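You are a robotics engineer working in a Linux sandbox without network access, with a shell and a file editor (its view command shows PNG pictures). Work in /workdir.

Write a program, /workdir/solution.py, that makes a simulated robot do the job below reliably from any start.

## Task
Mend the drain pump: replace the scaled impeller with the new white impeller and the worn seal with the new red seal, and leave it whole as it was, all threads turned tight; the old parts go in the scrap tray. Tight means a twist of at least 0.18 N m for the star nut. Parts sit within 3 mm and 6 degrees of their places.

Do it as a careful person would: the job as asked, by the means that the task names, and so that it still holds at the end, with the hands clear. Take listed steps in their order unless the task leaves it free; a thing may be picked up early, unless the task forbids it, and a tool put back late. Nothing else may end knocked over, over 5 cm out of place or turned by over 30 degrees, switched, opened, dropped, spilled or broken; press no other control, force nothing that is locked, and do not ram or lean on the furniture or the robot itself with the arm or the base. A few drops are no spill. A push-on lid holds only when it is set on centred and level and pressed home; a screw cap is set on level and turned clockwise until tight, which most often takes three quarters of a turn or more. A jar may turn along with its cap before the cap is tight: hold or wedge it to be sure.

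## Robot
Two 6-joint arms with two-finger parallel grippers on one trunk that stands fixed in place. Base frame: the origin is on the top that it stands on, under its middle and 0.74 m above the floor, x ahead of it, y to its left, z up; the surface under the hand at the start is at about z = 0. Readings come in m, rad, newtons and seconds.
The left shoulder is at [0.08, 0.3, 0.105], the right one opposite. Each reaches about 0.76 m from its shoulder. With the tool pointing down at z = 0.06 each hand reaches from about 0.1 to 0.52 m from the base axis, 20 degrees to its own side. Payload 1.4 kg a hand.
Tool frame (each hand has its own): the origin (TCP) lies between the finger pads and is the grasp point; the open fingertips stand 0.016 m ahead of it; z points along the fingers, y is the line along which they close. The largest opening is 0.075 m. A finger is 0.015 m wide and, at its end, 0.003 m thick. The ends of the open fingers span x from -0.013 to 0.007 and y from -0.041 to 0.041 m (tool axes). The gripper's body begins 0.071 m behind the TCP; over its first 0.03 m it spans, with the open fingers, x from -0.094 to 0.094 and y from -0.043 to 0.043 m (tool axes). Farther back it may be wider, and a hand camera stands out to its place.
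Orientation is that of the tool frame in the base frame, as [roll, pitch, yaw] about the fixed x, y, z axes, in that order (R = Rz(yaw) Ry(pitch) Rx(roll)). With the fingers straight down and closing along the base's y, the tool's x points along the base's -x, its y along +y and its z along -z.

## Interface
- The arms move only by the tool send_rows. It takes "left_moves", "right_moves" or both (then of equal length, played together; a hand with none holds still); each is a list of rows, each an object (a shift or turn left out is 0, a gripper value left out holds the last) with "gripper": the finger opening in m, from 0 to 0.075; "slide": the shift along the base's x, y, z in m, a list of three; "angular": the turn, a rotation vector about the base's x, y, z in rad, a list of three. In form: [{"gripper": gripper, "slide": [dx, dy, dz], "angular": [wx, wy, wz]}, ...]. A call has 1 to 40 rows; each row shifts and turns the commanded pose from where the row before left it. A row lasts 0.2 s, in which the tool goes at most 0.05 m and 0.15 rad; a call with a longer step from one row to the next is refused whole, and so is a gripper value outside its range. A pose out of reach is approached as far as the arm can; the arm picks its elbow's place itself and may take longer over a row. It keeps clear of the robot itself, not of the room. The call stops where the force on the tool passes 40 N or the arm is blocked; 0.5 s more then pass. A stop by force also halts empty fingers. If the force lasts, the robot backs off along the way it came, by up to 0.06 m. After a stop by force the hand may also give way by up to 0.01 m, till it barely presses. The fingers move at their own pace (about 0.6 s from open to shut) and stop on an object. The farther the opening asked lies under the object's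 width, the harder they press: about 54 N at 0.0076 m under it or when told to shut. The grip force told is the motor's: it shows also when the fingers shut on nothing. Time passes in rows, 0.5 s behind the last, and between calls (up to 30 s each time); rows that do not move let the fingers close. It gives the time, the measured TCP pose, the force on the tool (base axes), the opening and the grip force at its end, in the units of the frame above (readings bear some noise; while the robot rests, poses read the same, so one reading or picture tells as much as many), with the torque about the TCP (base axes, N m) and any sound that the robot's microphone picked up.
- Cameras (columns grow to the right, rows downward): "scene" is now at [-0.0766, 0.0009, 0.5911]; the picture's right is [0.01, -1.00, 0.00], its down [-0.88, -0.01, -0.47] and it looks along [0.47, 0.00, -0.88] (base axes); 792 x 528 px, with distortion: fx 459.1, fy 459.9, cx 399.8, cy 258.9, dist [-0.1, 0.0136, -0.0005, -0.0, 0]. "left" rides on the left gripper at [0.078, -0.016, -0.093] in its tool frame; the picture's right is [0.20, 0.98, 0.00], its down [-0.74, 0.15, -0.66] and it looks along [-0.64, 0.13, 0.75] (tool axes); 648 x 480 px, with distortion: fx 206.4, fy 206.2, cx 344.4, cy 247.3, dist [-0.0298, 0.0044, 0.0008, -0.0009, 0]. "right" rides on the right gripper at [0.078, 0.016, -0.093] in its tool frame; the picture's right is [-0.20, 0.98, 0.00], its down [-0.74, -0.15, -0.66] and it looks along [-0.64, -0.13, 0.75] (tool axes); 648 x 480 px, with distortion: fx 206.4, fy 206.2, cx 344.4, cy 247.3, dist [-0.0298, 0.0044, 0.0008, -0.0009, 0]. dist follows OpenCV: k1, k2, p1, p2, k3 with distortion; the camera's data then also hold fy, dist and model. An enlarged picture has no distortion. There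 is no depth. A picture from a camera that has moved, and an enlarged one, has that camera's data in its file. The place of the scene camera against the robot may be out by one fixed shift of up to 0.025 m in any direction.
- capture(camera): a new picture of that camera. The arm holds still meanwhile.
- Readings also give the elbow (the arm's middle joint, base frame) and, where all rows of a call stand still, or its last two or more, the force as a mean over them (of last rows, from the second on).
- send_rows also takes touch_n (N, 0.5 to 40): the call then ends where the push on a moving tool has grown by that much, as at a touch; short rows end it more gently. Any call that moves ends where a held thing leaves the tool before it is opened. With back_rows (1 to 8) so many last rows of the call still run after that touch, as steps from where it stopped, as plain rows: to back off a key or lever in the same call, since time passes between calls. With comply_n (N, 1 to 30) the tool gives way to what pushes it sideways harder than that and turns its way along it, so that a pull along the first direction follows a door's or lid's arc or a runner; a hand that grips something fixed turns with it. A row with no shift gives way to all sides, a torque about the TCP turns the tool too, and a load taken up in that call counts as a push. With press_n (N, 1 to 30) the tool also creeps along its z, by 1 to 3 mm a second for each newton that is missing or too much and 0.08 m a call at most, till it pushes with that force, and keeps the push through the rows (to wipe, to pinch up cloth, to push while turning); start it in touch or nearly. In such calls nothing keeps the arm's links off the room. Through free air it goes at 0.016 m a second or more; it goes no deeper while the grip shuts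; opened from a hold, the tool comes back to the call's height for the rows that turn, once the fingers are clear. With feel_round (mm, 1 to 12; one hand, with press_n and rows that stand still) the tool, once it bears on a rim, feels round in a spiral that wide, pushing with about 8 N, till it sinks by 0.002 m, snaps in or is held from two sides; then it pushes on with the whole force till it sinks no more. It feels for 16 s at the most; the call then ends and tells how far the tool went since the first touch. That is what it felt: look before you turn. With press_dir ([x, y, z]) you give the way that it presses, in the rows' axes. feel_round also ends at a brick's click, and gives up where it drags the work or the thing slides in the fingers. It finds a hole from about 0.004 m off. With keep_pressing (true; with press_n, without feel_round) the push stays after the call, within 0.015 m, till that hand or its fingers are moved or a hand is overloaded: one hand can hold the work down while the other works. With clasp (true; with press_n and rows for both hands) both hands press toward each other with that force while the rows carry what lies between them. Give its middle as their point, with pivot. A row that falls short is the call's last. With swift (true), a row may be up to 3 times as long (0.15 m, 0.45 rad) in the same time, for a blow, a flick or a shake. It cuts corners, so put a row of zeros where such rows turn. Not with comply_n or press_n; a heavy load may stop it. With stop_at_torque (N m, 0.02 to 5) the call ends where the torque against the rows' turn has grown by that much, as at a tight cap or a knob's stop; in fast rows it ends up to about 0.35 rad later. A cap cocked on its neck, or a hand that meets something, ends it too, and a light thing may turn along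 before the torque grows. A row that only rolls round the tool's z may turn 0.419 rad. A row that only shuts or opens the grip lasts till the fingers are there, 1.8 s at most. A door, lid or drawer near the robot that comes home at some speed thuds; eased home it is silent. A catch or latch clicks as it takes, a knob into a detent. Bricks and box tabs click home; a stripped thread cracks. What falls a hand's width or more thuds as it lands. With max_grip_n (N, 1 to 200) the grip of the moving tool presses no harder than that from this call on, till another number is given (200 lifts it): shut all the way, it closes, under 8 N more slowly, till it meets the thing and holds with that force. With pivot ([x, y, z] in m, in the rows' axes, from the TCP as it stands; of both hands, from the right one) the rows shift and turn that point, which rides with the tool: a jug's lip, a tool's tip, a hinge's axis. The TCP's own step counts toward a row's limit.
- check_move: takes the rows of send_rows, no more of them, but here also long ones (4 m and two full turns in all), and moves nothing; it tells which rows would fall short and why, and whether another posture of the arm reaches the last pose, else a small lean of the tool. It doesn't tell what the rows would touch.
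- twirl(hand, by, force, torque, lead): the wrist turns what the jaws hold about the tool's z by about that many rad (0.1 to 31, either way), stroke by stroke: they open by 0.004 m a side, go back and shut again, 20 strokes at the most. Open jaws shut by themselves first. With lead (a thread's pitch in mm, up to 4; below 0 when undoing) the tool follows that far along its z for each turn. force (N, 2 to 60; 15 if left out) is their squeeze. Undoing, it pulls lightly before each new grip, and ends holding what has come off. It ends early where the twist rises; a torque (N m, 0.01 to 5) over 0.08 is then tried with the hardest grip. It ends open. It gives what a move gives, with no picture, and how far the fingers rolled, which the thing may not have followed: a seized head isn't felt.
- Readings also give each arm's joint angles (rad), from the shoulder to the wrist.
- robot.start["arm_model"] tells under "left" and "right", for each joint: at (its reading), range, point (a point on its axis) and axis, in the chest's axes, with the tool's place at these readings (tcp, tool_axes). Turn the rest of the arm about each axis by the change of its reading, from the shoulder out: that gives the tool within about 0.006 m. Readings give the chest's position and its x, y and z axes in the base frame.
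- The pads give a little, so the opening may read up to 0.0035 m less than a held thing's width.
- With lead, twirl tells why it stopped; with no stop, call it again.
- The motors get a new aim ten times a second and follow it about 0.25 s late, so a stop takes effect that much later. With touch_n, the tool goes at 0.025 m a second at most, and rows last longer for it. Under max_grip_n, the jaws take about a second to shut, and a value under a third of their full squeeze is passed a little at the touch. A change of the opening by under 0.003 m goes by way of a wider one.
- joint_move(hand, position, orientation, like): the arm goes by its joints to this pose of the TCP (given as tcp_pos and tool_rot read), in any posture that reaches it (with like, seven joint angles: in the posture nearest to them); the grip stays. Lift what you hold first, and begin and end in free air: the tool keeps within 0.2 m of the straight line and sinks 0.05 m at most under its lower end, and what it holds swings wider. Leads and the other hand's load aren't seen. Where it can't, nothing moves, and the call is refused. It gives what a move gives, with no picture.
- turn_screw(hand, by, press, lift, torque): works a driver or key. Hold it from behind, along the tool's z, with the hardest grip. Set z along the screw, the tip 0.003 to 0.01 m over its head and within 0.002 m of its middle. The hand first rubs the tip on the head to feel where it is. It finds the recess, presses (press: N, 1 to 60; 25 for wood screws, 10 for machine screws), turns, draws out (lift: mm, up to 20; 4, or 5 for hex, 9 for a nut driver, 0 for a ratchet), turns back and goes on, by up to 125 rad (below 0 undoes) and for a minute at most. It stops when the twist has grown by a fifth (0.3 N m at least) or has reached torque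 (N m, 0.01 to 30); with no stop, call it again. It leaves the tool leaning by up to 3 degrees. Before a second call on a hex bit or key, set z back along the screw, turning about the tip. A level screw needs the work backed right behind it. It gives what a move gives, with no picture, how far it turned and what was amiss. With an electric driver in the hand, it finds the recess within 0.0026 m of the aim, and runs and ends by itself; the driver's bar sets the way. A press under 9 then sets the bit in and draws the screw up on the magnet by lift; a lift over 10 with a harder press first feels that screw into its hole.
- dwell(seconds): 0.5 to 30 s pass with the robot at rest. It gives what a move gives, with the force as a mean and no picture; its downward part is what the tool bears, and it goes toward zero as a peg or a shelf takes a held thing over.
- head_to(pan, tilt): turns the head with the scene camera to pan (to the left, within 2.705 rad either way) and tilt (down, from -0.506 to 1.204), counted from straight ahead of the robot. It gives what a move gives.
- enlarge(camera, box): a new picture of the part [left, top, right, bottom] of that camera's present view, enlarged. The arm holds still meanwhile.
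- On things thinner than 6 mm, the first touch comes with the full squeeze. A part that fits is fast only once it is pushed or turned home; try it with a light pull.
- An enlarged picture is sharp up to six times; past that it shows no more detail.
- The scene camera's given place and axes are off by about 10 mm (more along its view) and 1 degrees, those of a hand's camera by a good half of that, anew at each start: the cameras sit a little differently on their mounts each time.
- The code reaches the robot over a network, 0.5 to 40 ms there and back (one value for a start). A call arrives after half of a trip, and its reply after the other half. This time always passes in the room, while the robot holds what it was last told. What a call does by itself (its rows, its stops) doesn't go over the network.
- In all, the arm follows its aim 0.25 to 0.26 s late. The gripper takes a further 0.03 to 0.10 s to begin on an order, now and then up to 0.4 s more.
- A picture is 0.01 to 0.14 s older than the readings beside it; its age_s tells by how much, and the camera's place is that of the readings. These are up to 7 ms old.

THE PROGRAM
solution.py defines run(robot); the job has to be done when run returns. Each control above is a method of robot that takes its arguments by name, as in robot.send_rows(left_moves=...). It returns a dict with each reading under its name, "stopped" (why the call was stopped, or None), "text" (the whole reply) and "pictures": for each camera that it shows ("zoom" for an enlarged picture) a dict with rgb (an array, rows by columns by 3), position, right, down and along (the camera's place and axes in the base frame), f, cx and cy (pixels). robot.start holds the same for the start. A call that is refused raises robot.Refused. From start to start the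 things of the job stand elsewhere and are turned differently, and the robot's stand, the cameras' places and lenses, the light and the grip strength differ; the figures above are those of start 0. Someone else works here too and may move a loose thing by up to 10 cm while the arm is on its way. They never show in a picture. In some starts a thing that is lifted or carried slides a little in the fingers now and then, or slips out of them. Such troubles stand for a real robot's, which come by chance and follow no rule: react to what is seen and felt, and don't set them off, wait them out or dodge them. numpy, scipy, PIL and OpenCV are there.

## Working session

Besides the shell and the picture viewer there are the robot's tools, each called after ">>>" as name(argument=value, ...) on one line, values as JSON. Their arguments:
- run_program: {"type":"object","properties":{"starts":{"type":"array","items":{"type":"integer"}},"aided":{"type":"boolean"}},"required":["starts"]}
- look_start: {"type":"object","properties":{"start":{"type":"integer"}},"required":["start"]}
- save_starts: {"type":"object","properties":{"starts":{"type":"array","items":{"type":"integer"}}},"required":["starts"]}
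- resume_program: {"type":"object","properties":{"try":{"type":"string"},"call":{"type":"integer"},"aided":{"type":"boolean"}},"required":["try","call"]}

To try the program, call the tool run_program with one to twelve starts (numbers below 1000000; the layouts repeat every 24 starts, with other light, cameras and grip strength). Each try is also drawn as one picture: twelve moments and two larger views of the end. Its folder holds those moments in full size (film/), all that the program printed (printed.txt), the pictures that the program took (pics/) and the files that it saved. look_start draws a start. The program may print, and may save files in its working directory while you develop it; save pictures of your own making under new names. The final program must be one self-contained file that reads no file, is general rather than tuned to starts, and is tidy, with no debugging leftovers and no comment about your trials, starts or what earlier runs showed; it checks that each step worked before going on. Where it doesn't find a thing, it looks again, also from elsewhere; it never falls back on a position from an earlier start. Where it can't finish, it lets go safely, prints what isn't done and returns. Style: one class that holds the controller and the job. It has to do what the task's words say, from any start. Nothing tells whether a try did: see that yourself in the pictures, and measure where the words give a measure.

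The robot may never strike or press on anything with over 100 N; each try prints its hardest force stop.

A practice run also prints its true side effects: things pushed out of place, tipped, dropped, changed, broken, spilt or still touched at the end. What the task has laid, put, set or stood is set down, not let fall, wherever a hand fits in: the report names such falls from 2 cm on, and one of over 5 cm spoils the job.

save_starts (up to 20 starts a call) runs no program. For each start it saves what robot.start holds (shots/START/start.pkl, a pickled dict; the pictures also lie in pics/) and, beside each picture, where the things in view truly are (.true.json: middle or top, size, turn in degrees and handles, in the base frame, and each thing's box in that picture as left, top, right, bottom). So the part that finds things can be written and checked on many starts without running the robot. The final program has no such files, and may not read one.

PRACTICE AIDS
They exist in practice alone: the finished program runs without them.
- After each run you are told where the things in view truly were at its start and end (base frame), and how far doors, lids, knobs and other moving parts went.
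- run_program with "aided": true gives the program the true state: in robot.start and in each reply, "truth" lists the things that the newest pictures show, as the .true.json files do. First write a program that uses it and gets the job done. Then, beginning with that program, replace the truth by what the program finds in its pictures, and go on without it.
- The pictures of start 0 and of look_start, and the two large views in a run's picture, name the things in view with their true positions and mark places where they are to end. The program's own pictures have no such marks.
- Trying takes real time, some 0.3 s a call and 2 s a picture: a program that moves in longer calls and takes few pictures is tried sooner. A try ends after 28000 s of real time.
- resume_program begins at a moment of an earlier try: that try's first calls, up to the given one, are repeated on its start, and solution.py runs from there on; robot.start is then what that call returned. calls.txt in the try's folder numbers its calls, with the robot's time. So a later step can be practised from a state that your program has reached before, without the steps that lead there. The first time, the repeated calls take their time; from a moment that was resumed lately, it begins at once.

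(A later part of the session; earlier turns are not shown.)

```bash
cd /workdir; sed -n 381,730p src/e_job.py
```

```text
        view = self.look_at(apply(self.where[name], self.extent(name)), "pick")
        seen, share = self.sight_part(view, name, self.where[name], (5, 4, 0.1 if name in self.fallen else 0.015), 24)
        self.note("standing q%.2f" % share, twist_of(inverse(self.where[name]) @ seen) * [1, 1, 1, 57, 57, 57])  #D
        if share > 0.45:
            self.where[name] = settled(seen)
        return share > 0.45

    def extent(self, name):
        """Points that span a part, with a margin."""
        return np.vstack([PARTS[name][0]["points"] + shift for shift in around(4, 0, 4)])

    def spot(self, view, name, middle, half):
        """Look for a loose thing by its colours and edges; gives how sure that is, and its pose."""
        part, found = PARTS[name][0], [(0.0, None)]
        levels = () if name in self.fallen else (SPARE_BLOCK_HEIGHT, 0.0) if name == "red seal" else (0.0,)
        spots = [spot for level in levels for spot in colour_spots(view, part, level, middle, half, 8)]
        spots = sorted((spot for spot in spots if self.has_room(name, spot[1])), key=lambda spot: -spot[0])
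        for colours, where in spots[:4 * len(levels)]:
            if colours > 0.35:
                seen, share = self.sight_part(view, name, where, (15, 5, 0.02), 12)
                if self.has_room(name, seen):
                    found.append((colours * share, settled(seen)))
        if max(merit for merit, _ in found) < 0.5 and self.tall is not None and part is not TRAY:
            found += self.spot_fallen(view, name)
        merit, where = max(found, key=lambda item: item[0])
        if merit and name in self.where and not (tipped(where) or tipped(self.where[name])):
            where = nearest_turn(part, where, self.where[name]) if part["period"] > 2 else where
        return merit, where

    def has_room(self, name, where):
        """Whether a thing could stand at a place: off the pump, and not where one of its kind is known to be."""
        on_pump = distance_to(apply(inverse(self.pump), [(*where[:2, 3], 6)]), PUMP["solids"])[0] < 0
        return not on_pump and all(np.linalg.norm(place[:2, 3] - where[:2, 3]) > 24 for other, place in self.where.items()
                                   if other != name and PARTS[other][0] is PARTS[name][0])

    def ground_in(self, view, name):
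        """The map's cells, on the table, the pump's plate or the tray, and what a picture shows of each:
        1 if a thing covers it that is not accounted for, -1 if it is bare, else 0."""
        cells = patch(MAP_X, MAP_Y, 0).reshape(*self.free.shape, 3)
        known, bare = self.free & (self.tall > 0), colour_at(view, colour_map(view, "table"), cells)
        for where, half, level, colour in ((self.pump @ pose((-5, 0, 0)), (82, 82), 12.5, "pale"),
                                           (self.where["scrap tray"], (79, 54), 4.5, "yellow")):
            inside = (np.abs(apply(inverse(where), cells)[..., :2]) < half).all(-1)
            cells[inside, 2], known[inside] = level, True
            bare[inside] = colour_at(view, colour_map(view, colour), cells[inside])
        into = inverse(view["camera"])
        points = apply(into, cells)
        known &= (points[..., 2] > 20) & (np.abs(project(view, points) / view["size"] - 0.5) < 0.495).all(-1)
        strange = known & (bare < 0.3)
        loose = [(PARTS[other][0]["solids"], into @ where) for other, where in self.where.items()
                 if other != name and other not in self.fitted]
        for solids, placed in self.hiders(view, name) + loose + [(STAND_SOLIDS, into)] * (view["name"] != "scene"):
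            lifted = apply(inverse(placed) @ into, cells[strange] + (0, 0, 3))
            strange[strange] = ~hidden(lifted, inverse(placed)[:3, 3], solids, -2)
        return cells, strange.astype(np.float32) - (known & (bare >= 0.3))

    def spot_fallen(self, view, name):
        """Look for a part that may lie in any way, wherever its colour covers ground that should be bare."""
        part, (cells, covered) = PARTS[name][0], self.ground_in(view, name)
        own = (covered > 0) & (colour_at(view, colour_map(view, OLD_COLOURS.get(name, part["colour"])), cells) > 0.4)
        labels = cv2.connectedComponents(cv2.dilate(own.astype(np.uint8), np.ones((3, 3))))[1] * own
        sizes, reach, blots, found = np.bincount(labels.ravel()), 30, [], []
        for label in np.flatnonzero((sizes > 8) & (sizes < 600)):
            i, j = np.rint(np.argwhere(labels == label).mean(0)).astype(int)
            steps = CELL * np.arange(-reach, reach + 1)
            square = patch(MAP_X[i] + steps, MAP_Y[j] + steps, np.median(cells[labels == label, 2]))
            blots.append(ways_to_lie(part, view["camera"][:3, 3], square.reshape(len(steps), -1, 3),
                                     np.pad(covered, reach)[i:i + len(steps), j:j + len(steps)]))
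        for ways in sorted((ways for ways in blots if ways and ways[0][0] > 0.4), key=lambda ways: -ways[0][0])[:3]:
            closer = self.close_up(view["name"], apply(inverse(view["camera"]) @ ways[0][1], 1.3 * self.extent(name)), "fallen")
            for agreement, where in ways:
                seen, share = self.sight_part(closer, name, where, (5, 4, 0.12), 24)
                collar = collar_agreement(closer, seen) if part is NUT else 1.0
                self.note("  way %.2f q%.2f c%.2f lean %.2f>%.2f" % (agreement, share, collar, lean_of(where), lean_of(seen)), seen[:3, 3]) if share > 0.5 else None  #D
                found.append((share * max(agreement, 0) ** 0.5 * collar, settled(seen)))
        return found

    def map_table(self, view):
        """Mark where a picture shows the bare table."""
        self.free |= colour_at(view, colour_map(view, "table"), patch(MAP_X, MAP_Y, 0).reshape(*self.free.shape, 3)) > 0.5

    def find_pump(self):
        """Place the scene camera by the arms' base plates, then find the pump in its picture."""
        view = self.picture("scene", tag="scene")
        given = inverse(view["camera"])
        guesses = slide(view, STAND, [given @ pose((0, 0, z)) for z in (-25, -12, 0, 12, 25)], (), 40, 3)
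        placed, share, _ = best_fit(view, STAND, guesses, (), [20] * 3 + [0.02] * 3)
        self.note("stand", share, twist_of(view["camera"] @ placed))  #D
        view["camera"] = inverse(placed) if share > 0.5 else view["camera"]
        best, dark = (0.0, None), colour_map(view, "dark")
        for _, where in colour_spots(view, PUMP, 0, (200, 0), (250, 600), 8):
            placed = inverse(view["camera"]) @ where
            others = [(PARTS[name][0]["solids"], placed @ PARTS[name][1]) for name in self.fitted]
            guesses = slide(view, PUMP, [placed @ pose((0, 0, z)) for z in (-20, 0, 20)], others, 8, 1)
            placed, share, _ = best_fit(view, PUMP, guesses, others, (30, 30, 10, 0.015, 0.015, 0.2), placed)
            heads = np.array([apply(view["camera"] @ placed @ PARTS[name][1], NUT["marks"]) for name in NUTS])
            best = max(best, (share * colour_at(view, dark, heads).mean(), placed), key=lambda item: item[0])
        if best[0] < 0.35:
            return None
        seen = view["camera"] @ best[1]
        self.pump = upright((*seen[:2, 3], 0), yaw_of(seen))
        self.note("pump", best[0], twist_of(seen) * [1, 1, 1, 57, 57, 57])  #D
        self.where = {name: self.pump @ PARTS[name][1] for name in self.fitted}
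        view["camera"] = self.pump @ inverse(best[1])
        self.scene_fix = self.scene_fix @ given @ view["camera"]
        return view

    def views(self):
        """Pictures of the whole table from one place after another."""
        yield self.picture("scene", tag="scene")
        for hand in (self.hand, *(other for other in HANDS if other != self.hand)):
            self.use(hand)
            for outward, radius in ((-1.0, 220), (-0.6, 330), (-0.1, 200), (0.9, 200), (1.7, 200), (-1.7, 200)):
                self.travel(self.perch(hand, outward, radius), 75)
                yield self.picture(hand, tag="sweep")

    def search(self, names, views):
        """Find loose things anywhere on the table, taking no more pictures than needed."""
        sure = dict.fromkeys(names, 0.0)
        for view in views:
            self.map_table(view)
            for name in names:
                if sure[name] < 0.55:
                    merit, where = self.spot(view, name, (200, 0), (280, 720))
                    self.note("search", name, merit, None if where is None else where[:3, 3])  #D
                    if merit > max(sure[name], 0.4 if name in self.fallen else 0.3):
                        sure[name], self.where[name] = merit, where
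            if min(sure.values()) >= 0.55:
                return
        for name in names:
            if not sure[name]:
                raise RuntimeError(f"the {name} is nowhere to be seen")

    def survey(self):
        """Find the pump, the spares and the tray, and map the table round them."""
        for attempt, pan in enumerate((None, None, 0.5, -0.5)):
            if pan is not None:
                self.reading.update(self.robot.head_to(pan=pan, tilt=1.05))
            first = self.find_pump()
            for self.hand in HANDS if attempt == 0 else ():
                self.rest()
            if first is not None:
                break
        else:
            raise RuntimeError("the pump is nowhere to be seen")
        self.hand = None
        views = [first, self.picture("scene", tag="scene")]
        self.main = min(HANDS, key=lambda hand: np.linalg.norm(self.arms[hand]["points"][0] - self.pump[:3, 3]))
        self.use(self.main)
        for outward in (0.0, 0.9):
            self.travel(self.perch(self.main, outward, 200))
            views.append(self.picture(self.main, tag="sweep"))
        for view in views:
            self.map_table(view)
        self.search(["white impeller", "red seal", "scrap tray"], (view for some in (views, self.views()) for view in some))
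        self.map_tall_things()

    def map_tall_things(self):
        """Whatever is neither table nor a known low thing counts as tall; keeps signed distances from its border."""
        def disc(size):
            return cv2.getStructuringElement(cv2.MORPH_ELLIPSE, (size, size))

        cells = patch(MAP_X, MAP_Y, 0)
        low = (cells[:, 0] < -20) | (np.abs(cells[:, 0] - 50) < 70) & (np.abs(np.abs(cells[:, 1]) - 300) < 115)
        for where, half in [(pose(), 75), (self.pump, 105), (self.where["scrap tray"], (100, 75)),
                            (self.where["red seal"], 40), (self.where["white impeller"], 30)]:
            low |= (np.abs(apply(inverse(where), cells)[:, :2]) < half).all(1)
        table = cv2.morphologyEx(self.free.astype(np.uint8), cv2.MORPH_OPEN, disc(11))
        rest = ((table == 0) & ~low.reshape(table.shape)).astype(np.uint8)
        tall = rest & cv2.dilate(cv2.morphologyEx(rest, cv2.MORPH_OPEN, disc(23)), disc(13))
        self.tall = CELL * (cv2.distanceTransform(1 - tall, cv2.DIST_L2, 5) - cv2.distanceTransform(tall, cv2.DIST_L2, 5))

    # ------------------------------------------------------------ planning

    def on_map(self, grid, points):
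        return sample(grid, ((points[..., 1::-1] - (MAP_Y[0], MAP_X[0])) / CELL))[..., 0]

    def merit(self, hand, tool, name, rise):
        """How good a tool pose is for handling a part: in reach up to rise above it, and clear of all else."""
        room = self.room(hand, tool)
        room = min(room, self.room(hand, raised(tool, rise))) if room > 0.05 else room
        if room < 0.05:
            return -np.inf
        gripper = gripper_points(PARTS[name][0]["opening"])
        points = apply(tool, gripper)
        things = [(PARTS[other][0], where) for other, where in self.where.items() if other != name] + [(PUMP, self.pump)]
        gaps = [distance_to(apply(inverse(where), points), thing.get("bulk", thing["solids"])) for thing, where in things
                if np.linalg.norm(where[:2, 3] - tool[:2, 3]) < 230]
        gaps.append(np.where(gripper[:, 2] < -30, points[:, 2] - 4, 1e3))
        if np.min(gaps) < -4:
            return -np.inf
        outside = self.on_map(self.tall, points) - 8
        gaps += [distance_to(points, STAND_SOLIDS) - 10, np.maximum(outside, (points[:, 2] - 95 + 1.5 * outside) / 1.8)]
        gap = np.min(gaps, axis=0)
        crowding = np.log1p(np.exp((8 - gap.clip(-20)) / 4).sum())
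        return -4 * crowding + 3 * min(gap.min(), 0) - 1.5 * abs(wrist_of(self.arms[hand], tool)[2]) - 20 * max(0, 0.15 - room)

    def placings(self, hand, name, grasp, goal, rise):
        """The ways to bring a part, held thus, to a goal: (merit, tool pose), best first."""
        part = PARTS[name][0]
        yaws = np.arange(0, 6.2, part["period"] if part["period"] > 2 and not tipped(self.where[name]) else 0.17)
        tools = [goal @ upright((0, 0, 0), yaw) @ inverse(footing(part, grasp)) for yaw in yaws]
        ways = [(self.merit(hand, tool, name, rise) - 6 * (part is RING and k > 0), tool) for k, tool in enumerate(tools)
                if abs(wrist_of(self.arms[hand], tool)[2]) < 2.1]
        return sorted((way for way in ways if np.isfinite(way[0])), key=lambda way: -way[0])

    def rise_for(self, name, at_pump):
        return PARTS[name][0]["entry"] + 8 if at_pump else 30

    def grips(self, hand, name):
        """The tool poses in which a hand might take a part, each with its tilt."""
        part, where = PARTS[name][0], self.where[name]
        yaws = bearing(self.arms[hand], where[:3, 3]) + np.linspace(-2, 2, 25)
        if on_its_side(where):
            yaws = heading_of(where) + np.array([0, np.pi])
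        tilts = np.arange(-7, 8) * 0.105 if tipped(where) else (0.0, 0.1, 0.2, 0.3, 0.4)
        return [(tilt, grip_pose(part, where, yaw, tilt)) for tilt in tilts for yaw in yaws]

    def plan_grip(self, name, goal):
        """Choose the hand and the tool pose to take a part with; if it can be done, such that it then reaches goal.
        A part that has fallen over and is to be fitted is taken such that it can be stood up."""
        part, where, options, onward = PARTS[name][0], self.where[name], [], {}
        for hand in HANDS:
            for tilt, tool in self.grips(hand, name):
                grasp = inverse(tool) @ where
                merit = self.merit(hand, tool, name, self.rise_for(name, name in self.fitted)) - 2 * (hand != self.hand)
                if not np.isfinite(merit):
                    continue
                if tipped(where) and name not in OLD_COLOURS:
                    ground = footing(part, grasp)
                    merit -= 150 * lean_of(inverse(ground) @ grasp) + 20 * (tilt ** 2 + lean_of(ground @ pose(rotation=DOWN)) ** 2)
                elif goal is None or part is NUT:
                    merit -= 25 * tilt + 100 * (hand != self.main or part is NUT and tilt > 0)
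                else:
                    key = hand, tilt, part["period"] > 2 and len(options), tipped(where) and len(options)
                    if key not in onward:
                        onward[key] = self.placings(hand, name, grasp, goal, self.rise_for(name, name not in self.fitted))
                    merit += (onward[key][0][0] if onward[key] else -200) - 25 * abs(tilt)
                options.append((merit, hand, tool))
        for merit, hand, tool in sorted(options, key=lambda option: -option[0])[:60]:
            self.use(hand)
            if self.allowed(tool):
                self.note("plan", name, hand, "%.1f" % merit, wrist_of(self.arms[hand], tool))  #D
                return tool
        raise RuntimeError(f"the {name} is out of reach")

    def parking_places(self, name):
        """Free places on the table for the held part: (its pose there, tool pose), best first."""
        part, free = PARTS[name][0], self.free & (self.tall > 25)
        for other, where in self.where.items():
            if other != name and other not in self.fitted and "body" in PARTS[other][0]:
                body = apply(where, PARTS[other][0]["body"])[:, 1::-1]
                corners = cv2.convexHull(np.rint((body - (MAP_Y[0], MAP_X[0])) / CELL).astype(np.int32))
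                free &= cv2.fillConvexPoly(np.zeros(free.shape, np.uint8), corners, 1) == 0
        space = CELL * cv2.distanceTransform(free.astype(np.uint8), cv2.DIST_L2, 5)
        spots = patch(MAP_X[::3], MAP_Y[::3], 0)
        reach = np.array([np.linalg.norm(spots[:, :2] - self.arms[hand]["points"][0, :2], axis=1) for hand in (self.hand, self.main)])
        usable = (reach.min(0) > 170) & (reach.max(0) < 410) & (spots[:, 0] > 60)
        spots, reach = spots[usable], reach.max(0)[usable]
        options = []
        for yaw in np.arange(0, 6.2, 0.5) if part["period"] > 2 else [0.0]:
            gap = self.on_map(space, spots[:, None] + spun(part["body"], [yaw])).min(1)
            away = np.linalg.norm(spots - self.pump[:3, 3], axis=1)
            score = np.minimum(gap, 30) + 0.2 * np.minimum(gap, 45) - 0.03 * away - 0.04 * np.abs(reach - 280)
            score -= 0.4 * np.maximum(170 - np.linalg.norm(spots, axis=1), 0)
            options += [(score[k], spots[k], yaw) for k in np.argsort(-score)[:200] if gap[k] > 10]
        places, tried = [], []
        for score, spot, yaw in sorted(options, key=lambda option: -option[0]):
            if len(places) < 12 and all(np.linalg.norm(spot - s) > 25 or abs(yaw - y) > 0.6 for s, y in tried):
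                tried.append((spot, yaw))
                where = upright(spot, yaw)
                ways = self.placings(self.hand, name, self.grasp, where, 30)
                places += [(score + merit, tool @ footing(part, self.grasp), tool) for merit, tool in ways[:1]]
        return [place[1:] for place in sorted(places, key=lambda place: -place[0])]

    # ------------------------------------------------------------ taking and putting

    def correct(self, have, want):
        """Move the hand by what lies between a measured pose and the wanted one."""
        goal, flip = want @ inverse(have) @ self.aim(), pose(rotation=DOWN)
        if lean_of(goal @ flip) > max(0.55, lean_of(self.aim() @ flip) + 0.1) or self.room(self.hand, goal) < -0.01:
            raise LookupError("the hand cannot get into place")
        self.move(goal)

    def take(self, name, goal=None):
        """Get a part into the fingers, wherever it is."""
        if self.dropped == name:
            self.find_dropped(name)
        if name not in self.fitted:
            self.take_from_table(name, goal)
        elif name in NUTS:
            self.unscrew(name)
        else:
            self.take_from_pump(name, goal)

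    def take_to_fit(self, name):
        """Take a part the right way up; one that has fallen over is first stood on its foot."""
        for _ in range(5):
            self.take(name, self.pump @ PARTS[name][1])
            if not tipped(self.where[name]):
                return
            self.park()
        raise RuntimeError(f"the {name} cannot be stood up")

    def take_from_pump(self, name, goal):
        tool = self.plan_grip(name, goal)
        self.travel(raised(tool, 30), PARTS[name][0]["opening"])
        self.look_at_pump()
        self.move(tool)
        have = self.look_at_pump()["camera"] @ self.eye[self.hand]
        if np.linalg.norm(have[:3, 3] - tool[:3, 3]) > 2:
            self.correct(have, tool)
        self.squeeze(name)
        self.lift_off(name, self.rise_for(name, True))

    def lift_off(self, name, rise):
        """Raise the gripped part clear of where it sat and see that it has come along."""
        self.held, self.grasp = name, inverse(self.tool()) @ self.where[name]
        if name in self.fitted:
            self.fitted.remove(name)
        self.rise(rise, 4)
        self.sight_held()

    def relocate(self, name):
        """Find a loose thing again from above; tells whether it is still about where it was."""
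        part, old = PARTS[name][0], self.where[name]
        merit, where = self.spot(self.picture(self.hand, tag="spot"), name, old[:2, 3], (140, 140))
        self.note("relocate", name, merit, None if where is None else where[:3, 3] - old[:3, 3], self.true(name))  #D
        if merit < 0.45:
            self.search([name], self.views())
            return False
        self.where[name], shift = where, shift_of(part, old, where)
        return (np.linalg.norm(apply(shift, old[:3, 3])[:2] - old[:2, 3]) < 20 and abs(yaw_of(shift)) < 0.3
                and abs(lean_of(where) - lean_of(old)) < 0.3)

    def find_dropped(self, name):
        """Find a part that has slipped from the fingers: it may have fallen into its seat, or anywhere round about."""
        if np.linalg.norm(self.where[name][:2, 3] - self.pump[:2, 3]) < 160:
            self.use(self.main)
            self.travel(self.over_pump(30), 75)
            seen, share = self.sight_fitted(name, self.seat_for(name, self.where[name]))
            self.note("fallen on seat", share, self.off_seat(name, seen), self.true(name))  #D
            if share > 0.6:
                self.where[name], self.dropped = seen, None
                return self.fitted.append(name)
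        self.relocate(name)
        self.dropped = None

    def take_from_table(self, name, goal):
        part = PARTS[name][0]
```

```bash
cd /workdir; sed -n 731,1063p src/e_job.py; cat /tmp/ap.py; cat dev/drop2.py
```

```text
        for _ in range(5):
            tool, planned = self.plan_grip(name, goal), self.where[name]
            self.travel(raised(tool, 70), part["opening"])
            if self.relocate(name):
                break
        else:
            raise LookupError(f"the {name} does not stay in one place")
        on_part = shift_of(part, planned, self.where[name]) @ tool
        for height in (30, 0):
            self.move(self.eased(self.hand, raised(on_part, height)))
            if not self.sight_loose(name):
                raise LookupError(f"the {name} is not where it was")
            on_part = shift_of(part, planned, self.where[name]) @ tool
        if np.linalg.norm(on_part[:3, 3] - self.tool()[:3, 3]) > 1.5:
            self.correct(self.tool(), on_part)
        if part is SEAL and planned[2, 3] < 14:
            self.lower(9)
        self.squeeze(name)
        self.lift_off(name, 30)

    def set_down(self, where):
        """Lower the held part until it is borne, let go and draw back."""
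        name, part = self.held, PARTS[self.held][0]
        ground = footing(part, self.grasp)
        self.move(raised(upright(where[:3, 3], yaw_of(nearest_turn(part, where, self.tool() @ ground))) @ inverse(ground), 9))
        if not self.lower(30):
            raise LookupError(f"nothing bears the {name}")
        place = self.tool() @ ground
        if min(place[2, 3], self.tool()[2, 3] - FINGERTIP) > where[2, 3] + 8:
            self.free[np.hypot(*np.ix_(MAP_X - where[0, 3], MAP_Y - where[1, 3])) < 30] = False
            raise LookupError(f"something is in the way of the {name}")
        self.note("set down", name, place[:3, 3], "lag %.1f" % self.lag(), self.reading[self.hand + "_ft_force"])  #D
        self.where[name] = settled(upright((*place[:2, 3], where[2, 3]), yaw_of(place)) @ inverse(ground) @ self.grasp)
        self.move(raised(self.aim(), self.lag() - 1))
        self.release(part["opening"])
        self.rise(30)

    def place_is_free(self, where):
        """Look at the table under the held part, and put on the map whatever stands there."""
        cells = patch(MAP_X, MAP_Y, 0)
        body = apply(where, np.vstack([PARTS[self.held][0]["body"] * (scale, scale, 0) for scale in (0.3, 0.7, 1)]))
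        near = np.flatnonzero(np.linalg.norm(cells - where[:3, 3], axis=1) < 90)
        near = near[np.linalg.norm(cells[near, None] - body, axis=2).min(1) < 10]
        view = self.look_at(cells[near], "park")
        points = apply(inverse(view["camera"]), cells[near])
        taken = colour_at(view, colour_map(view, "table"), cells[near]) < 0.2
        for solids, placed in self.hiders(view, None) + [(PARTS[self.held][0]["solids"], self.eye[self.hand] @ self.grasp)]:
            taken &= ~hidden(apply(inverse(placed), points), inverse(placed)[:3, 3], solids, -4)
        self.note("place taken", taken.sum(), len(taken))  #D
        if taken.sum() > 5:
            self.free.flat[near[taken]] = False
        return taken.sum() <= 5

    def park(self):
        name = self.held
        for _ in range(5):
            where, tool = next((place for place in self.parking_places(name) if self.allowed(place[1])), (None, None))
            if where is None:
                break
            self.note("park", name, where[:3, 3], wrist_of(self.arms[self.hand], tool))  #D
            self.travel(raised(tool, 70))
            self.sight_held()
            if self.place_is_free(where):
                self.set_down(where)
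                if not self.sight_loose(name):
                    self.rise(40)
                    self.relocate(name)
                return
        raise RuntimeError(f"there is no free place for the {name}")

    def tray_place(self, name):
        tray = self.where["scrap tray"]
        return upright((*tray[:2, 3], 4), wrapped(yaw_of(tray), np.pi)) @ pose((30 if name == "worn seal" else -35, 0, 0))

    def put_in_tray(self):
        name = self.held
        for _ in range(4):
            ways = self.placings(self.hand, name, self.grasp, self.tray_place(name), 30)
            tool = next((tool for _, tool in ways[:12] if self.allowed(tool)), None)
            if tool is None:
                break
            place = self.tray_place(name)
            self.travel(raised(tool, 110))
            if self.relocate("scrap tray"):
                self.sight_held()
                self.move(raised(tool, 45), 15)
                if self.sight_loose("scrap tray"):
                    return self.set_down(min((self.tray_place(other) for other in ("worn seal", None)),
                                             key=lambda where: np.linalg.norm(where[:3, 3] - place[:3, 3])))
        raise LookupError(f"the {name} cannot be brought to the tray")

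    # ------------------------------------------------------------ fitting

    def off_seat(self, name, seen):
        """How far a part is from its seat: sideways, upward, and the larger of its lean and its wrong turn."""
        gap = twist_of(inverse(self.seat_for(name, seen)) @ seen)
        return np.linalg.norm(gap[:2]), gap[2], max(np.linalg.norm(gap[3:5]), abs(gap[5]))

    def seat_for(self, name, seen):
        return nearest_turn(PARTS[name][0], self.pump @ PARTS[name][1], seen)

    def line_up(self, height):
        """Bring the held part over its seat, by what the pictures show."""
        name = self.held
        for attempt in range(8):
            seen = self.held_over_pump()
            aside, above, askew = self.off_seat(name, seen)
            self.note("line up %.1f" % height, twist_of(inverse(self.seat_for(name, seen)) @ seen) * [1, 1, 1, 57, 57, 57])  #D
            if aside < 0.8 + 0.15 * attempt and abs(above - height) < 2.5 and askew < 0.015 + 0.003 * attempt:
                return
            self.correct(seen, raised(self.seat_for(name, seen), height))

    def insert(self, depth):
        """Lower the held part onto the pump until it is no more than depth above its seat."""
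        name = self.held
        part, seat = PARTS[name]
        if part is NUT:
            straight = self.hand == self.main and lean_of(self.grasp @ pose(rotation=DOWN)) < 0.09
            ways = [(0, self.on_stud(name, 0, EASY_ROLL))] if straight else []
        else:
            ways = self.placings(self.hand, name, self.grasp, self.pump @ seat, self.rise_for(name, True))
        tool = next((tool for _, tool in ways[:12] if self.allowed(tool)), None)
        if tool is None:
            raise LookupError(f"the {name} cannot be brought to the pump in this grip")
        self.travel(raised(tool, part["entry"] + 12))
        for _ in range(3):
            self.line_up(part["entry"] + 3)
            for attempt in range(3):
                self.lower(part["entry"] + 15)
                seen = self.held_over_pump()
                aside, above, askew = self.off_seat(name, seen)
                self.note("inserted", name, "aside %.1f above %.1f askew %.1f" % (aside, above, askew * 57), self.reading[self.hand + "_ft_force"])  #D
                if above < depth + 1.3 and aside < 2.2 and askew < 0.06:
                    return
                if attempt < 2:
                    self.wiggle(3 + attempt)
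            self.rise(self.lag() + part["entry"] + 4 - above, 4)
        raise LookupError(f"the {name} does not go home")

    def wiggle(self, radius):
        """Circle the hand, pressing as it is, so that a part which has caught on an edge slips in."""
        aim = self.aim()
        angles = np.linspace(0, 4 * np.pi, 25)
        sizes = radius * np.sin(angles / 4)
        self.play([pose((r * np.cos(a), r * np.sin(a), 0)) @ aim @ upright((0, 0, 0), 0.008 * r * np.sin(1.5 * a))
                   for a, r in zip(angles, sizes)] + [raised(aim, 4)])

    def fit(self, name):
        """Put a part into its seat, let go and see that it stays there."""
        part, seat = PARTS[name]
        self.take_to_fit(name)
        self.insert(0)
        self.move(pose(self.tool()[:3, 3] - (0, 0, 1), self.aim()[:3, :3]))
        self.release(part["opening"])
        self.fitted.append(name)
        self.where[name] = self.pump @ seat
        self.rise(30)
        seen, share = self.sight_fitted(name, self.where[name])
        aside, above, askew = self.off_seat(name, seen)
        self.note("fitted", name, "q%.2f aside %.1f above %.1f askew %.1f" % (share, aside, above, askew * 57), self.true(name))  #D
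        if share < 0.5 or aside > 2.4 or above > 2 or askew > 0.085:
            self.where[name] = seen if share > 0.5 else self.where[name]
            raise LookupError(f"the {name} does not sit in its seat")

    def sight_fitted(self, name, expected):
        """Measure closely a part on the pump, against the pump."""
        camera = self.look_at_pump("fitted")["camera"]
        view = self.look_at(apply(expected, self.extent(name)), "part")
        view["camera"] = camera
        fit = self.sight_part(view, name, expected, (1.5, 2, 0.03))
        if fit[1] < 0.7:
            fit = max(fit, self.sight_part(view, name, expected, (4, 6, 0.15), 24), key=lambda item: item[1])
        return fit

    # ------------------------------------------------------------ the nuts

    def on_stud(self, name, height, roll):
        """The tool round a nut that is height above its seat."""
        position = (self.pump @ PARTS[name][1])[:3, 3] + (0, 0, NUT["grip"] + height)
        return tool_at(self.arms[self.hand], position, (0, 0, roll)) @ pose((NUT["behind"], 0, 0))

    def swing(self, name, height, last, step, lead=0.0):
        """Poses round a nut from the present roll to the last, rising by lead with each turn."""
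        first = wrist_of(self.arms[self.hand], self.aim())[2]
        return [self.on_stud(name, height + lead * (roll - first) / (2 * np.pi), roll)
                for roll in np.linspace(first, last, int(abs(last - first) / step) + 2)[1:]]

    def nut_height(self, name, expected):
        seen, share = self.sight_fitted(name, raised(self.pump @ PARTS[name][1], expected))
        aside, above, askew = self.off_seat(name, seen)
        self.note("nut q%.2f aside %.1f above %.1f askew %.1f" % (share, aside, above, askew * 57), self.true(name))  #D
        if share < 0.5 or aside > 4:
            raise LookupError(f"the {name} is not on its stud")
        self.where[name] = raised(self.pump @ PARTS[name][1], above)
        return above

    def straddle(self, name):
        """Bring the open fingers round a nut on its stud; gives the nut's height above its seat."""
        self.use(self.main)
        self.travel(self.on_stud(name, 30, EASY_ROLL), NUT["opening"])
        height = self.nut_height(name, self.off_seat(name, self.where[name])[1])
        self.move(self.on_stud(name, height, EASY_ROLL))
        self.look_at_pump()
        self.move(self.on_stud(name, height, EASY_ROLL))
        return height

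    def roll_to(self, name, height, roll):
        """Let go of a nut and roll the fingers round it."""
        self.play([36] + self.swing(name, height, roll, 0.36), swift=True)
        self.take_up_slack(0.4)

    def pull_frees(self):
        """Pull lightly at the gripped nut; it stays up if it is off the thread."""
        aim, before = self.aim(), self.tool()[2, 3]
        self.move(raised(aim, 10), 3)
        self.note("pull %.1f" % (self.tool()[2, 3] - before), self.reading[self.hand + "_ft_force"])  #D
        if self.tool()[2, 3] - before > 3.5:
            return True
        self.move(aim, 3)
        return False

    def unscrew(self, name):
        height = self.straddle(name)
        for stroke in range(30):
            last = STROKE if height < 5.1 else EASY_ROLL
            self.roll_to(name, height, -STROKE)
            self.squeeze(name, GRIP_FORCE if stroke else FIRM_GRIP_FORCE)
            self.play(self.swing(name, height, last, 0.4 if stroke else 0.2, PITCH), swift=True)
            height = min(height + PITCH * (last + STROKE) / (2 * np.pi), 7.0)
            if last == EASY_ROLL and self.pull_frees():
                self.where[name] = self.tool() @ pose((-NUT["behind"], 0, NUT["grip"]), DOWN)
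                return self.lift_off(name, 12)
        raise RuntimeError(f"the {name} does not come off")

    def screw_on(self, name):
        """Set a nut on its stud and run it down until it is snug."""
        if name in self.fitted and self.dropped != name:
            height = self.straddle(name)
        else:
            self.take_to_fit(name)
            self.insert(6.5)
            height, self.held = 6.5, None
            self.fitted.append(name)
            self.where[name] = raised(self.pump @ PARTS[name][1], height)
        for stroke in range(24):
            self.squeeze(name)
            rows = self.swing(name, height - 3, -STROKE, 0.29 if stroke else 0.14, PITCH)
            stopped = self.play(rows, swift=True, stop_at_torque=SNUG if height < 1.5 else 2 * SNUG)
            self.note("stroke", stroke, bool(stopped), self.reading[self.hand + "_ft_force"], self.reading[self.hand + "_moment"]) if stopped else None  #D
            height = max(height - PITCH * STROKE / np.pi, 0)
            if stopped or stroke % 3 == 2:
                self.roll_to(name, height, EASY_ROLL)
                height = self.nut_height(name, height)
                if stopped and height < 1.2:
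                    return self.rise(30)
            self.roll_to(name, height, STROKE)
        self.unscrew(name)
        raise LookupError(f"the {name} does not run down its thread")

    def tighten(self, name):
        """Turn a nut slowly, in a firm grip, until it resists with well over the twist that counts as tight."""
        height = self.straddle(name)
        self.roll_to(name, height, 1.0)
        self.squeeze(name, FIRM_GRIP_FORCE)
        stopped = self.play(self.swing(name, height, -1.0, 0.052), stop_at_torque=TIGHT)
        self.note("tighten", bool(stopped), "roll %.2f" % wrist_of(self.arms[self.hand], self.aim())[2], self.reading[self.hand + "_moment"])  #D
        self.release(NUT["opening"])
        self.rise(30)
        if "torque" not in str(stopped) or self.nut_height(name, 0) > 1.2:
            raise LookupError(f"the {name} is not tight")

    # ------------------------------------------------------------ the whole job

    def take_off(self, name):
        if name in self.fitted or self.dropped == name:
            self.take(name)
            self.park()

    def scrap(self, name):
        self.take(name, self.tray_place(name))
        self.put_in_tray()

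    def get_clear(self):
        """After a mishap, set down what is still held and bring the hand up, empty and open."""
        if self.held:
            self.park()
        else:
            self.play([max(self.width() + 12, 30) if self.width() < 63 else 75])
        self.travel(raised(self.aim(), max(0, TRAVEL_HEIGHT - self.aim()[2, 3])), 75)

    def steps(self):
        return ([("look the bench over", self.survey)]
                + [(f"take off the {name}", self.take_off, name) for name in NUTS + ["clamp ring", "housing"]]
                + [(f"scrap the {name}", self.scrap, name) for name in ("worn seal", "scaled impeller")]
                + [(f"fit the {name}", self.fit, name) for name in ("white impeller", "red seal", "housing", "clamp ring")]
                + [(f"screw on the {name}", self.screw_on, name) for name in NUTS]
                + [(f"tighten the {name}", self.tighten, name) for name in NUTS]
                + [("clear the hands", self.rest)])

    def persist(self, step, *arguments):
        """Do a step, getting clear and beginning it again after each mishap."""
        for attempt in range(6):
            try:
                if attempt:
                    self.get_clear()
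                return step(*arguments)
            except (LookupError, self.robot.Refused) as mishap:
                self.note("MISHAP", repr(mishap), self.true(None))  #D
                self.bug(mishap)  #D
                reason = mishap
        raise RuntimeError(reason)

    def work(self):
        steps = self.steps()
        try:
            while steps:
                if self.skip(steps[0][0]):  #D
                    steps.pop(0)  #D
                    continue  #D
                self.persist(*steps[0][1:])
                steps.pop(0)
        except RuntimeError as reason:
            self.note("GIVE UP", reason)  #D
            print(f"Stopped because {reason}. Not done: {', '.join(step[0] for step in steps)}.")
            try:
                self.get_clear()
                self.rest()
            except (LookupError, RuntimeError, self.robot.Refused) as reason:
                print(f"The hand could not be cleared: {reason}.")


def run(robot):
    PumpRepair(robot).work()
def all_turns(part, count=160):
    """Rotations spread evenly over all that make a part look different."""
    tilts, headings = np.arccos(1 - (2 * np.arange(count) + 1) / count), np.arange(count) * 2.39996
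    return [turn([0, 0, heading]) @ turn([0, tilt, 0]) @ turn([0, 0, spin])
            for tilt, heading in zip(tilts, headings) for spin in np.arange(0, max(part["period"] - 0.2, 0.1), 0.45)]

def any_pose(view, part, colour, middle, half, sizes=(0.87, 0.93, 1, 1.07, 1.15), keep=12, mmpx=1.1, wc=0.5, dil=3):
    shrink = min(1, middle[2] / view["f"] / mmpx)
    small = cv2.resize(np.sqrt(view["rgb"] + 4) * 16, None, fx=shrink, fy=shrink, interpolation=cv2.INTER_AREA)
    gx, gy = (cv2.Sobel(cv2.GaussianBlur(small, (0, 0), 0.6), cv2.CV_32F, *order) / 8 for order in ((1, 0), (0, 1)))
    maps = []
    for angle in np.arange(8) * np.pi / 8:
        c, s = np.cos(angle), np.sin(angle)
        clean = np.maximum(np.linalg.norm(gx * c + gy * s, axis=-1) - 1.5 * np.linalg.norm(gy * c - gx * s, axis=-1), 0)
        maps.append(cv2.dilate((clean / (clean + 2)).astype(np.float32), np.ones((dil, dil))))
    maps.append(cv2.resize(colour_map(view, colour), small.shape[1::-1], interpolation=cv2.INTER_AREA))
    span = int(half * shrink * view["f"] / middle[2]); pad = span + 150
    windows = np.lib.stride_tricks.sliding_window_view(np.pad(maps, ((0, 0), (pad, pad), (pad, pad))), (2 * span + 1,) * 2, (1, 2))[..., ::2, ::2]
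    centre, found = pose(-centre_of(part)), []
    at = project(view, middle)
    for rotation in all_turns(part):
        placed = pose(middle, rotation) @ centre
        edges = edges_from(part, inverse(placed)[:3, 3])
        edges = edges[~hidden(edges[:, :3], inverse(placed)[:3, 3], part["solids"], 0.25)]
        pixels, normals = drawn(view, edges[::len(edges) // 90 + 1], placed)
        marks = project(view, apply(placed, part["marks"]))
        bins = np.r_[np.rint(np.arctan2(normals[:, 1], normals[:, 0]) * 8 / np.pi).astype(int) % 8, [8] * len(marks)]
        best = []
        for size in sizes:
            x, y = np.rint((at + (np.vstack([pixels, marks]) - at) * size) * shrink).astype(int).T + pad - span
            layers = windows[bins, y.clip(0, windows.shape[1] - 1), x.clip(0, windows.shape[2] - 1)]
            score = layers[:len(pixels)].mean(0) * (1 - wc + wc * layers[len(pixels):].mean(0))
            shift = (2 * np.array(np.unravel_index(score.argmax(), score.shape))[::-1] - span) / shrink
            ray = unit(np.r_[(at + shift - view["centre"]) / view["f"], 1])
            best.append((score.max(), pose(rotation=turn(np.cross(unit(middle), ray))) @ pose(middle * (1 / size - 1)) @ placed))
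        found.append(max(best, key=lambda item: item[0]))
    return sorted(found, key=lambda item: -item[0])[:keep]

def centre_of(part):
    return np.array([0, 0, (part["points"][:, 2].min() + part["points"][:, 2].max()) / 2])

_travel = Dev.travel
def _drop_travel(s, goal, opening=None):
    if "rng" not in s.__dict__: s.rng = np.random.default_rng(int(abs(sum(s.robot.start["left_tcp_pos"]) + sum(s.robot.start["right_ft_force"])) * 1e5) + SALT); s.tested = set()
    if s.held and s.past[-1] not in s.tested:
        s.tested.add(s.past[-1])
        if s.rng.random() < CHANCE.get(s.held, CHANCE[None]):
            steps = s.route(s.hand, s.aim(), goal)[:39]
            k = int(s.rng.integers(0, len(steps)))
            rows, last = s.rows(steps[:k + 5])
            rows[k]["gripper"] = min(75, s.width() + 14) / 1e3
            s.note("TEST DROP", s.held, k, len(steps), steps[k][:3, 3])
            s.reading.update(s.robot.send_rows(**{s.hand + "_moves": rows})); s.command[s.hand] = s.reckoned(s.hand)
            s.play([0])
    return _travel(s, goal, opening)
Dev.travel = _drop_travel
```

```bash
cd /workdir; ls runs | sed 's/_.*//' | uniq -c | tail -12; cat dev/drops.py; cat dev/fset.py; cat /tmp/t5.py; cat dev/harness.py; nproc
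```

```text
      4 010
      3 011
      3 012
      1 013
      8 014
      8 015
      8 016
     10 017
      1 018
      1 019
     10 020
     12 021
import pickle,sys,glob,re,numpy as np
for d in sorted(glob.glob('/workdir/runs/'+sys.argv[1]+'*')):
    L=pickle.load(open(d+'/log.pkl','rb')); base=pickle.load(open(d+'/end.pkl','rb'))['base']; lines=open(d+'/out.txt').read().split('\n'); print('##',d[-11:],lines[-2])
    for i,x in enumerate(lines):
        if 'slipped out' in x and 'MISHAP' in x:
            n=int(x.split('/')[0]); t=[y for y in lines[max(0,i-3):i] if 'TEST DROP' in y]
            nxt=next((k for k in range(i+1,len(lines)) if '=====' in lines[k] or 'slipped out' in lines[k] and 'MISHAP' in lines[k]),len(lines)); seg=lines[i+1:nxt]
            tr=[re.search('TRUE.*',y).group(0) for y in seg if 'TRUE' in y and 'tray' not in y]
            ms=[re.sub(r".*MISHAP \w+\('(.*)'\).*",r'\1',y) for y in seg if 'MISHAP' in y or 'GIVE' in y]
            print('  ',n,re.sub(' +',' ',t[0].split('DROP')[1]) if t else 'REAL','|',tr[0] if tr else '','|',[m[:45] for m in ms][:7])
# data set of pictures that show a fallen part, with its true centre and tilt
import sys
__name__='x'; sys.argv=['x','x']; exec(open('/workdir/dev/show.py').read())
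KEY=lambda n:{"housing":"pump housing"}.get(n,"star nut" if "nut" in n else n)
def cases(prefixes):
    out=[]
    for p in prefixes:
        for d in sorted(glob.glob('/workdir/runs/'+p+'*')):
            P=run_pics(d); e=pickle.load(open(d+'/end.pkl','rb')); lines=open(d+'/out.txt').read().split('\n')
            slips=[int(x.split('/')[0]) for x in lines if 'MISHAP' in x and 'slipped out' in x]
            for n0 in slips:
                ks=[k for k in sorted(P) if k>n0]; name=job_of(P[ks[0]]).dropped
                if name is None: continue
                mine=[]
                for k in ks:
                    j=job_of(P[k])
                    if j.held or k>n0+70: break
                    T=[t for t in P[k]['truth'] or [] if t['name']==KEY(name)]
                    if 'nut' in name: T=[t for t in T if all(np.linalg.norm(np.array(t['centre'][:2])*1e3-j.where[o][:2,3])>22 for o in NUTS if o!=name)]
                    if T: mine.append((k,P[k],T[0]))
                out.append(dict(run=d[-11:],n0=n0,name=name,pics=mine,free=e['free'],tall=e['tall']))
    return out
if 0: pass
exec(open('/workdir/dev/fset.py').read()); exec(open('/tmp/ap.py').read())
C=pickle.load(open('/workdir/cps/fset.pkl','rb')); ims=[]
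def get(run,n0,i): 
    c=[c for c in C if (c['run'][-2:],c['n0'])==(run,n0)][0]; return c,c['pics'][i]
for run,n0,i in (('58',366,1),('52',299,7),('40',325,10),('67',384,7),('66',58,4),('40',934,9)):
    c,(k,l,t)=get(run,n0,i); j,v=view_at(l); j.note=lambda *a:None; name=c['name']; part=PARTS[name][0]
    if run=='58':
        into=inverse(v['camera']); G=any_pose(v,part,'white',apply(into@j.pump,(0,0,68)),30)
        F=[j.sight_part(v,name,v['camera']@g,(8,8,.2)) for s,g in G]; W,q=max(F,key=lambda f:f[1])
    else: W,q=j.sight_part(v,name,j.where[name],(5,5,.1),24)
    print(run,l['tag'],q,apply(W,centre_of(part)),lean_of(W)*57,t['centre'],t['tilt'])
    p=inverse(v['camera'])@W; c0=project(v,apply(p,centre_of(part))); r=int(v['f']/p[2,3]*(50 if part is HOUSING else 36 if part is IMPELLER else 22)); sc=210/r
    im=draw(v,[(part,p)],sc); x,y=(c0*sc).astype(int)+300; ims.append(np.pad(im,((300,300),(300,300),(0,0)))[y-210:y+210,x-210:x+210])
sheet(ims,3)

import pickle, traceback, time
np.set_printoptions(suppress=True, precision=1, linewidth=220, sign=" ")
class Spy:
    def __init__(s, robot): s.__dict__.update(r=robot, start=robot.start, Refused=robot.Refused, log=[], tag="", job=None)
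    def __getattr__(s, name):
        def call(**k):
            r = getattr(s.r, name)(**k); j = s.job
            s.log.append(dict(name=name, tag=s.tag, k=k, r={a: b for a, b in r.items() if a not in ("pictures", "truth")},
                pics={c: {a: b for a, b in p.items() if a != "rgb"} for c, p in r.get("pictures", {}).items()},
                job=pickle.dumps(state(j, False)) if r.get("pictures") else None, truth=r.get("truth")))
            return r
        return call
def state(j, full=True):
    d = {k: v for k, v in j.__dict__.items() if k not in ("robot", "out") and (full or k not in ("free", "tall"))}
    d["reading"] = {k: v for k, v in d["reading"].items() if k not in ("pictures", "truth", "arm_model")}
    return d
class Dev(PumpRepair):
    def note(s, *a): print("%d/%.0f" % (s.base + len(s.robot.log), s.reading["clock"]), *["%.2f" % x if isinstance(x, float) else x for x in a], file=s.out, flush=True)
    def true(s, name):
        t = next((l["truth"] for l in s.robot.log[::-1] if l["truth"]), None)
        if not t or name is None: return ""
        key = {"housing": "pump housing"}.get(name, "star nut" if "nut" in name else name); p = s.where[name][:2, 3]
        c = sorted((x for x in t if x["name"] == key), key=lambda x: np.linalg.norm(np.array(x["centre"][:2]) * 1e3 - p))
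        return "TRUE %s yaw %s tilt %s" % ([round(v * 1e3) for v in c[0]["centre"]], c[0]["yaw"], c[0]["tilt"]) if c else ""
    def bug(s, e):
        if type(e) is not LookupError: s.note(traceback.format_exc())
    def skip(s, label):
        if label in s.past: return True
        s.note("=====", label); s.calls = s.base + len(s.robot.log)
        pickle.dump(state(s), open("cp_%d.pkl" % s.calls, "wb")); s.past.append(label)
        if label == STOP: raise KeyboardInterrupt
def run(robot):
    spy = Spy(robot); t0 = time.time()
    if RESUME:
        j = Dev.__new__(Dev); j.__dict__.update(pickle.load(open(RESUME, "rb"))); j.robot = spy; j.base = j.calls; j.reading.update(robot.start)
        j.__dict__.setdefault("fallen", {j.dropped} - {None})
    else:
        j = Dev(spy); j.past = []; j.base = 0
    spy.job = j; j.out = open("out.txt", "w")
    try: j.work()
    except KeyboardInterrupt: pass
    except Exception: j.note(traceback.format_exc()); print(traceback.format_exc()[-400:])
    finally:
        j.note("END real %.0f" % (time.time() - t0)); pickle.dump(spy.log, open("log.pkl", "wb")); pickle.dump(state(j), open("end.pkl", "wb"))
2
```

```bash
cd /workdir; for p in 00 01 02; do python3 dev/drops.py $p 2>/dev/null | grep -B1 REAL | grep -v '^--' | cut -c1-200; done; for p in 00 01 02; do grep -h -B1 'MISHAP.*slipped out' runs/$p*/out.txt 2>/dev/null | grep -c . ; done; cat dev/show.py; cat dev/ed.py
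```

```text
## 020_start49 719/1127 END real 1972
   421 REAL | TRUE [407, -419, 9] yaw -108.0 tilt 0 | []
## 020_start52 761/1160 END real 2058
   299 REAL | TRUE [194, -1, 17] yaw 95.0 tilt 74 | []
## 021_start58 414/744 END real 1186
   235 REAL | TRUE [166, 51, 92] yaw -89.0 tilt 0 | []
   65  first nut 0 14 [ 241.5 -152.4 163.2] | TRUE [156, -100, 105] yaw -90.0 tilt 0 | []
   294 REAL | TRUE [185, -150, 53] yaw -100.0 tilt 0 | []
   301  scaled impeller 13 14 [ 201.2 169.1 174.8] | TRUE [200, 165, 31] yaw -62.0 tilt 0 | []
   664 REAL | TRUE [344, -507, 13] yaw 29.0 tilt 180 | ['the third nut does not stay in one place', 'the third nut does not stay in one place']
   58  first nut 13 21 [ 290.6 415.2 185. ] | TRUE [235, 398, 13] yaw -177.0 tilt 180 | []
   143 REAL | TRUE [295, 434, 13] yaw 52.0 tilt 0 | []
## 021_start67 454/740 END real 1241
   190 REAL | TRUE [256, 220, 14] yaw -76.0 tilt 10 | []
0
32
92
# usage: show.py run n1 n2 ... [cols=3] [w=520] [raw=1] ; n = call numbers (log length incl. base); overlays believed state
import sys
exec(open('/workdir/dev/u2.py').read())
exec(compile(open('/workdir/src/e_job.py').read(),'e_job','exec'))
opt=dict(a.split('=') for a in sys.argv[2:] if '=' in a); d='/workdir/runs/'+sys.argv[1]
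def run_pics(d):
    L=pickle.load(open(d+'/log.pkl','rb')); fs=[f for f in sorted(glob.glob(d+'/pics/*.png'),key=lambda f:int(os.path.basename(f).split('_')[0])) if not os.path.basename(f).startswith('000')]
    base=pickle.load(open(d+'/end.pkl','rb'))['base']; P=[(i+1+base,l) for i,l in enumerate(L) if l['pics']]
    fs=fs[len(fs)-len(P):]
    for (n,l),f in zip(P,fs): l['file']=f
    return dict(P)
def job_of(l):
    j=PumpRepair.__new__(PumpRepair); j.__dict__.update(pickle.loads(l['job'])); j.__dict__.setdefault('fallen',set()); j.note=lambda *a: print(*a); return j
def view_at(l):
    j=job_of(l); p=dict(l['pics']['zoom']); p['rgb']=np.array(Image.open(l['file']).convert('RGB'))
    class R:
        def enlarge(s,**k): return dict(pictures=dict(zoom=p))
    j.robot=R(); return j,j.picture(l['k']['camera'],l['k']['box'])
if __name__=='__main__':
    P=run_pics(d); ims=[]; w=int(opt.get('w',520))
    for n in [int(a) for a in sys.argv[2:] if '=' not in a]:
        n=max(k for k in P if k<=n); l=P[n]; j,v=view_at(l); items=[]
        if 'raw' not in opt and j.pump is not None:
            if l['tag'] in('pump','align','seated','fitted','nut','calib'): j.sight_pump(v)
            into=inverse(v['camera'])
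            items=[(PUMP,into@j.pump,j.hiders(v,'pump'))]+[(PARTS[k][0],into@T,j.hiders(v,k)) for k,T in j.where.items() if k!=j.held and 'inner' not in opt and (k not in j.fitted or k==j.fitted[-1])]
            if j.held: j.sight_held(v); items.append((PARTS[j.held][0],j.eye[j.hand]@j.grasp,j.hiders(v,j.held)))
        im=draw(v,items,w/v['rgb'].shape[1]); cv2.putText(im,'%d %s'%(n,l['tag']),(4,16),0,.55,(255,255,0),2); ims.append(im)
    sheet(ims,int(opt.get('cols',3)))
import re
B,C,D,J,A=['/workdir/src/%s.py'%n for n in ('b_parts','c_vision','d_arm','e_job','a_geom')]
def sub(f,a,b,n=1):
    s=open(f).read(); assert s.count(a)>=1,(f,a); assert n==0 or s.count(a)==n,(a,s.count(a)); open(f,'w').write(s.replace(a,b))
def method(name,new,f=J):
    """replace a whole method (or top-level function)"""
    s=open(f).read(); ind='    ' if f==J else ''
    m=re.search(r'^%sdef %s\(.*?(?=^\n+(%s(def|#)|\S)|\Z)'%(ind,name,ind),s,re.S|re.M); assert m,name
    open(f,'w').write(s[:m.start()]+new.strip('\n')+'\n'+s[m.end():] if new else s[:m.start()]+s[m.end():].lstrip('\n'))
```

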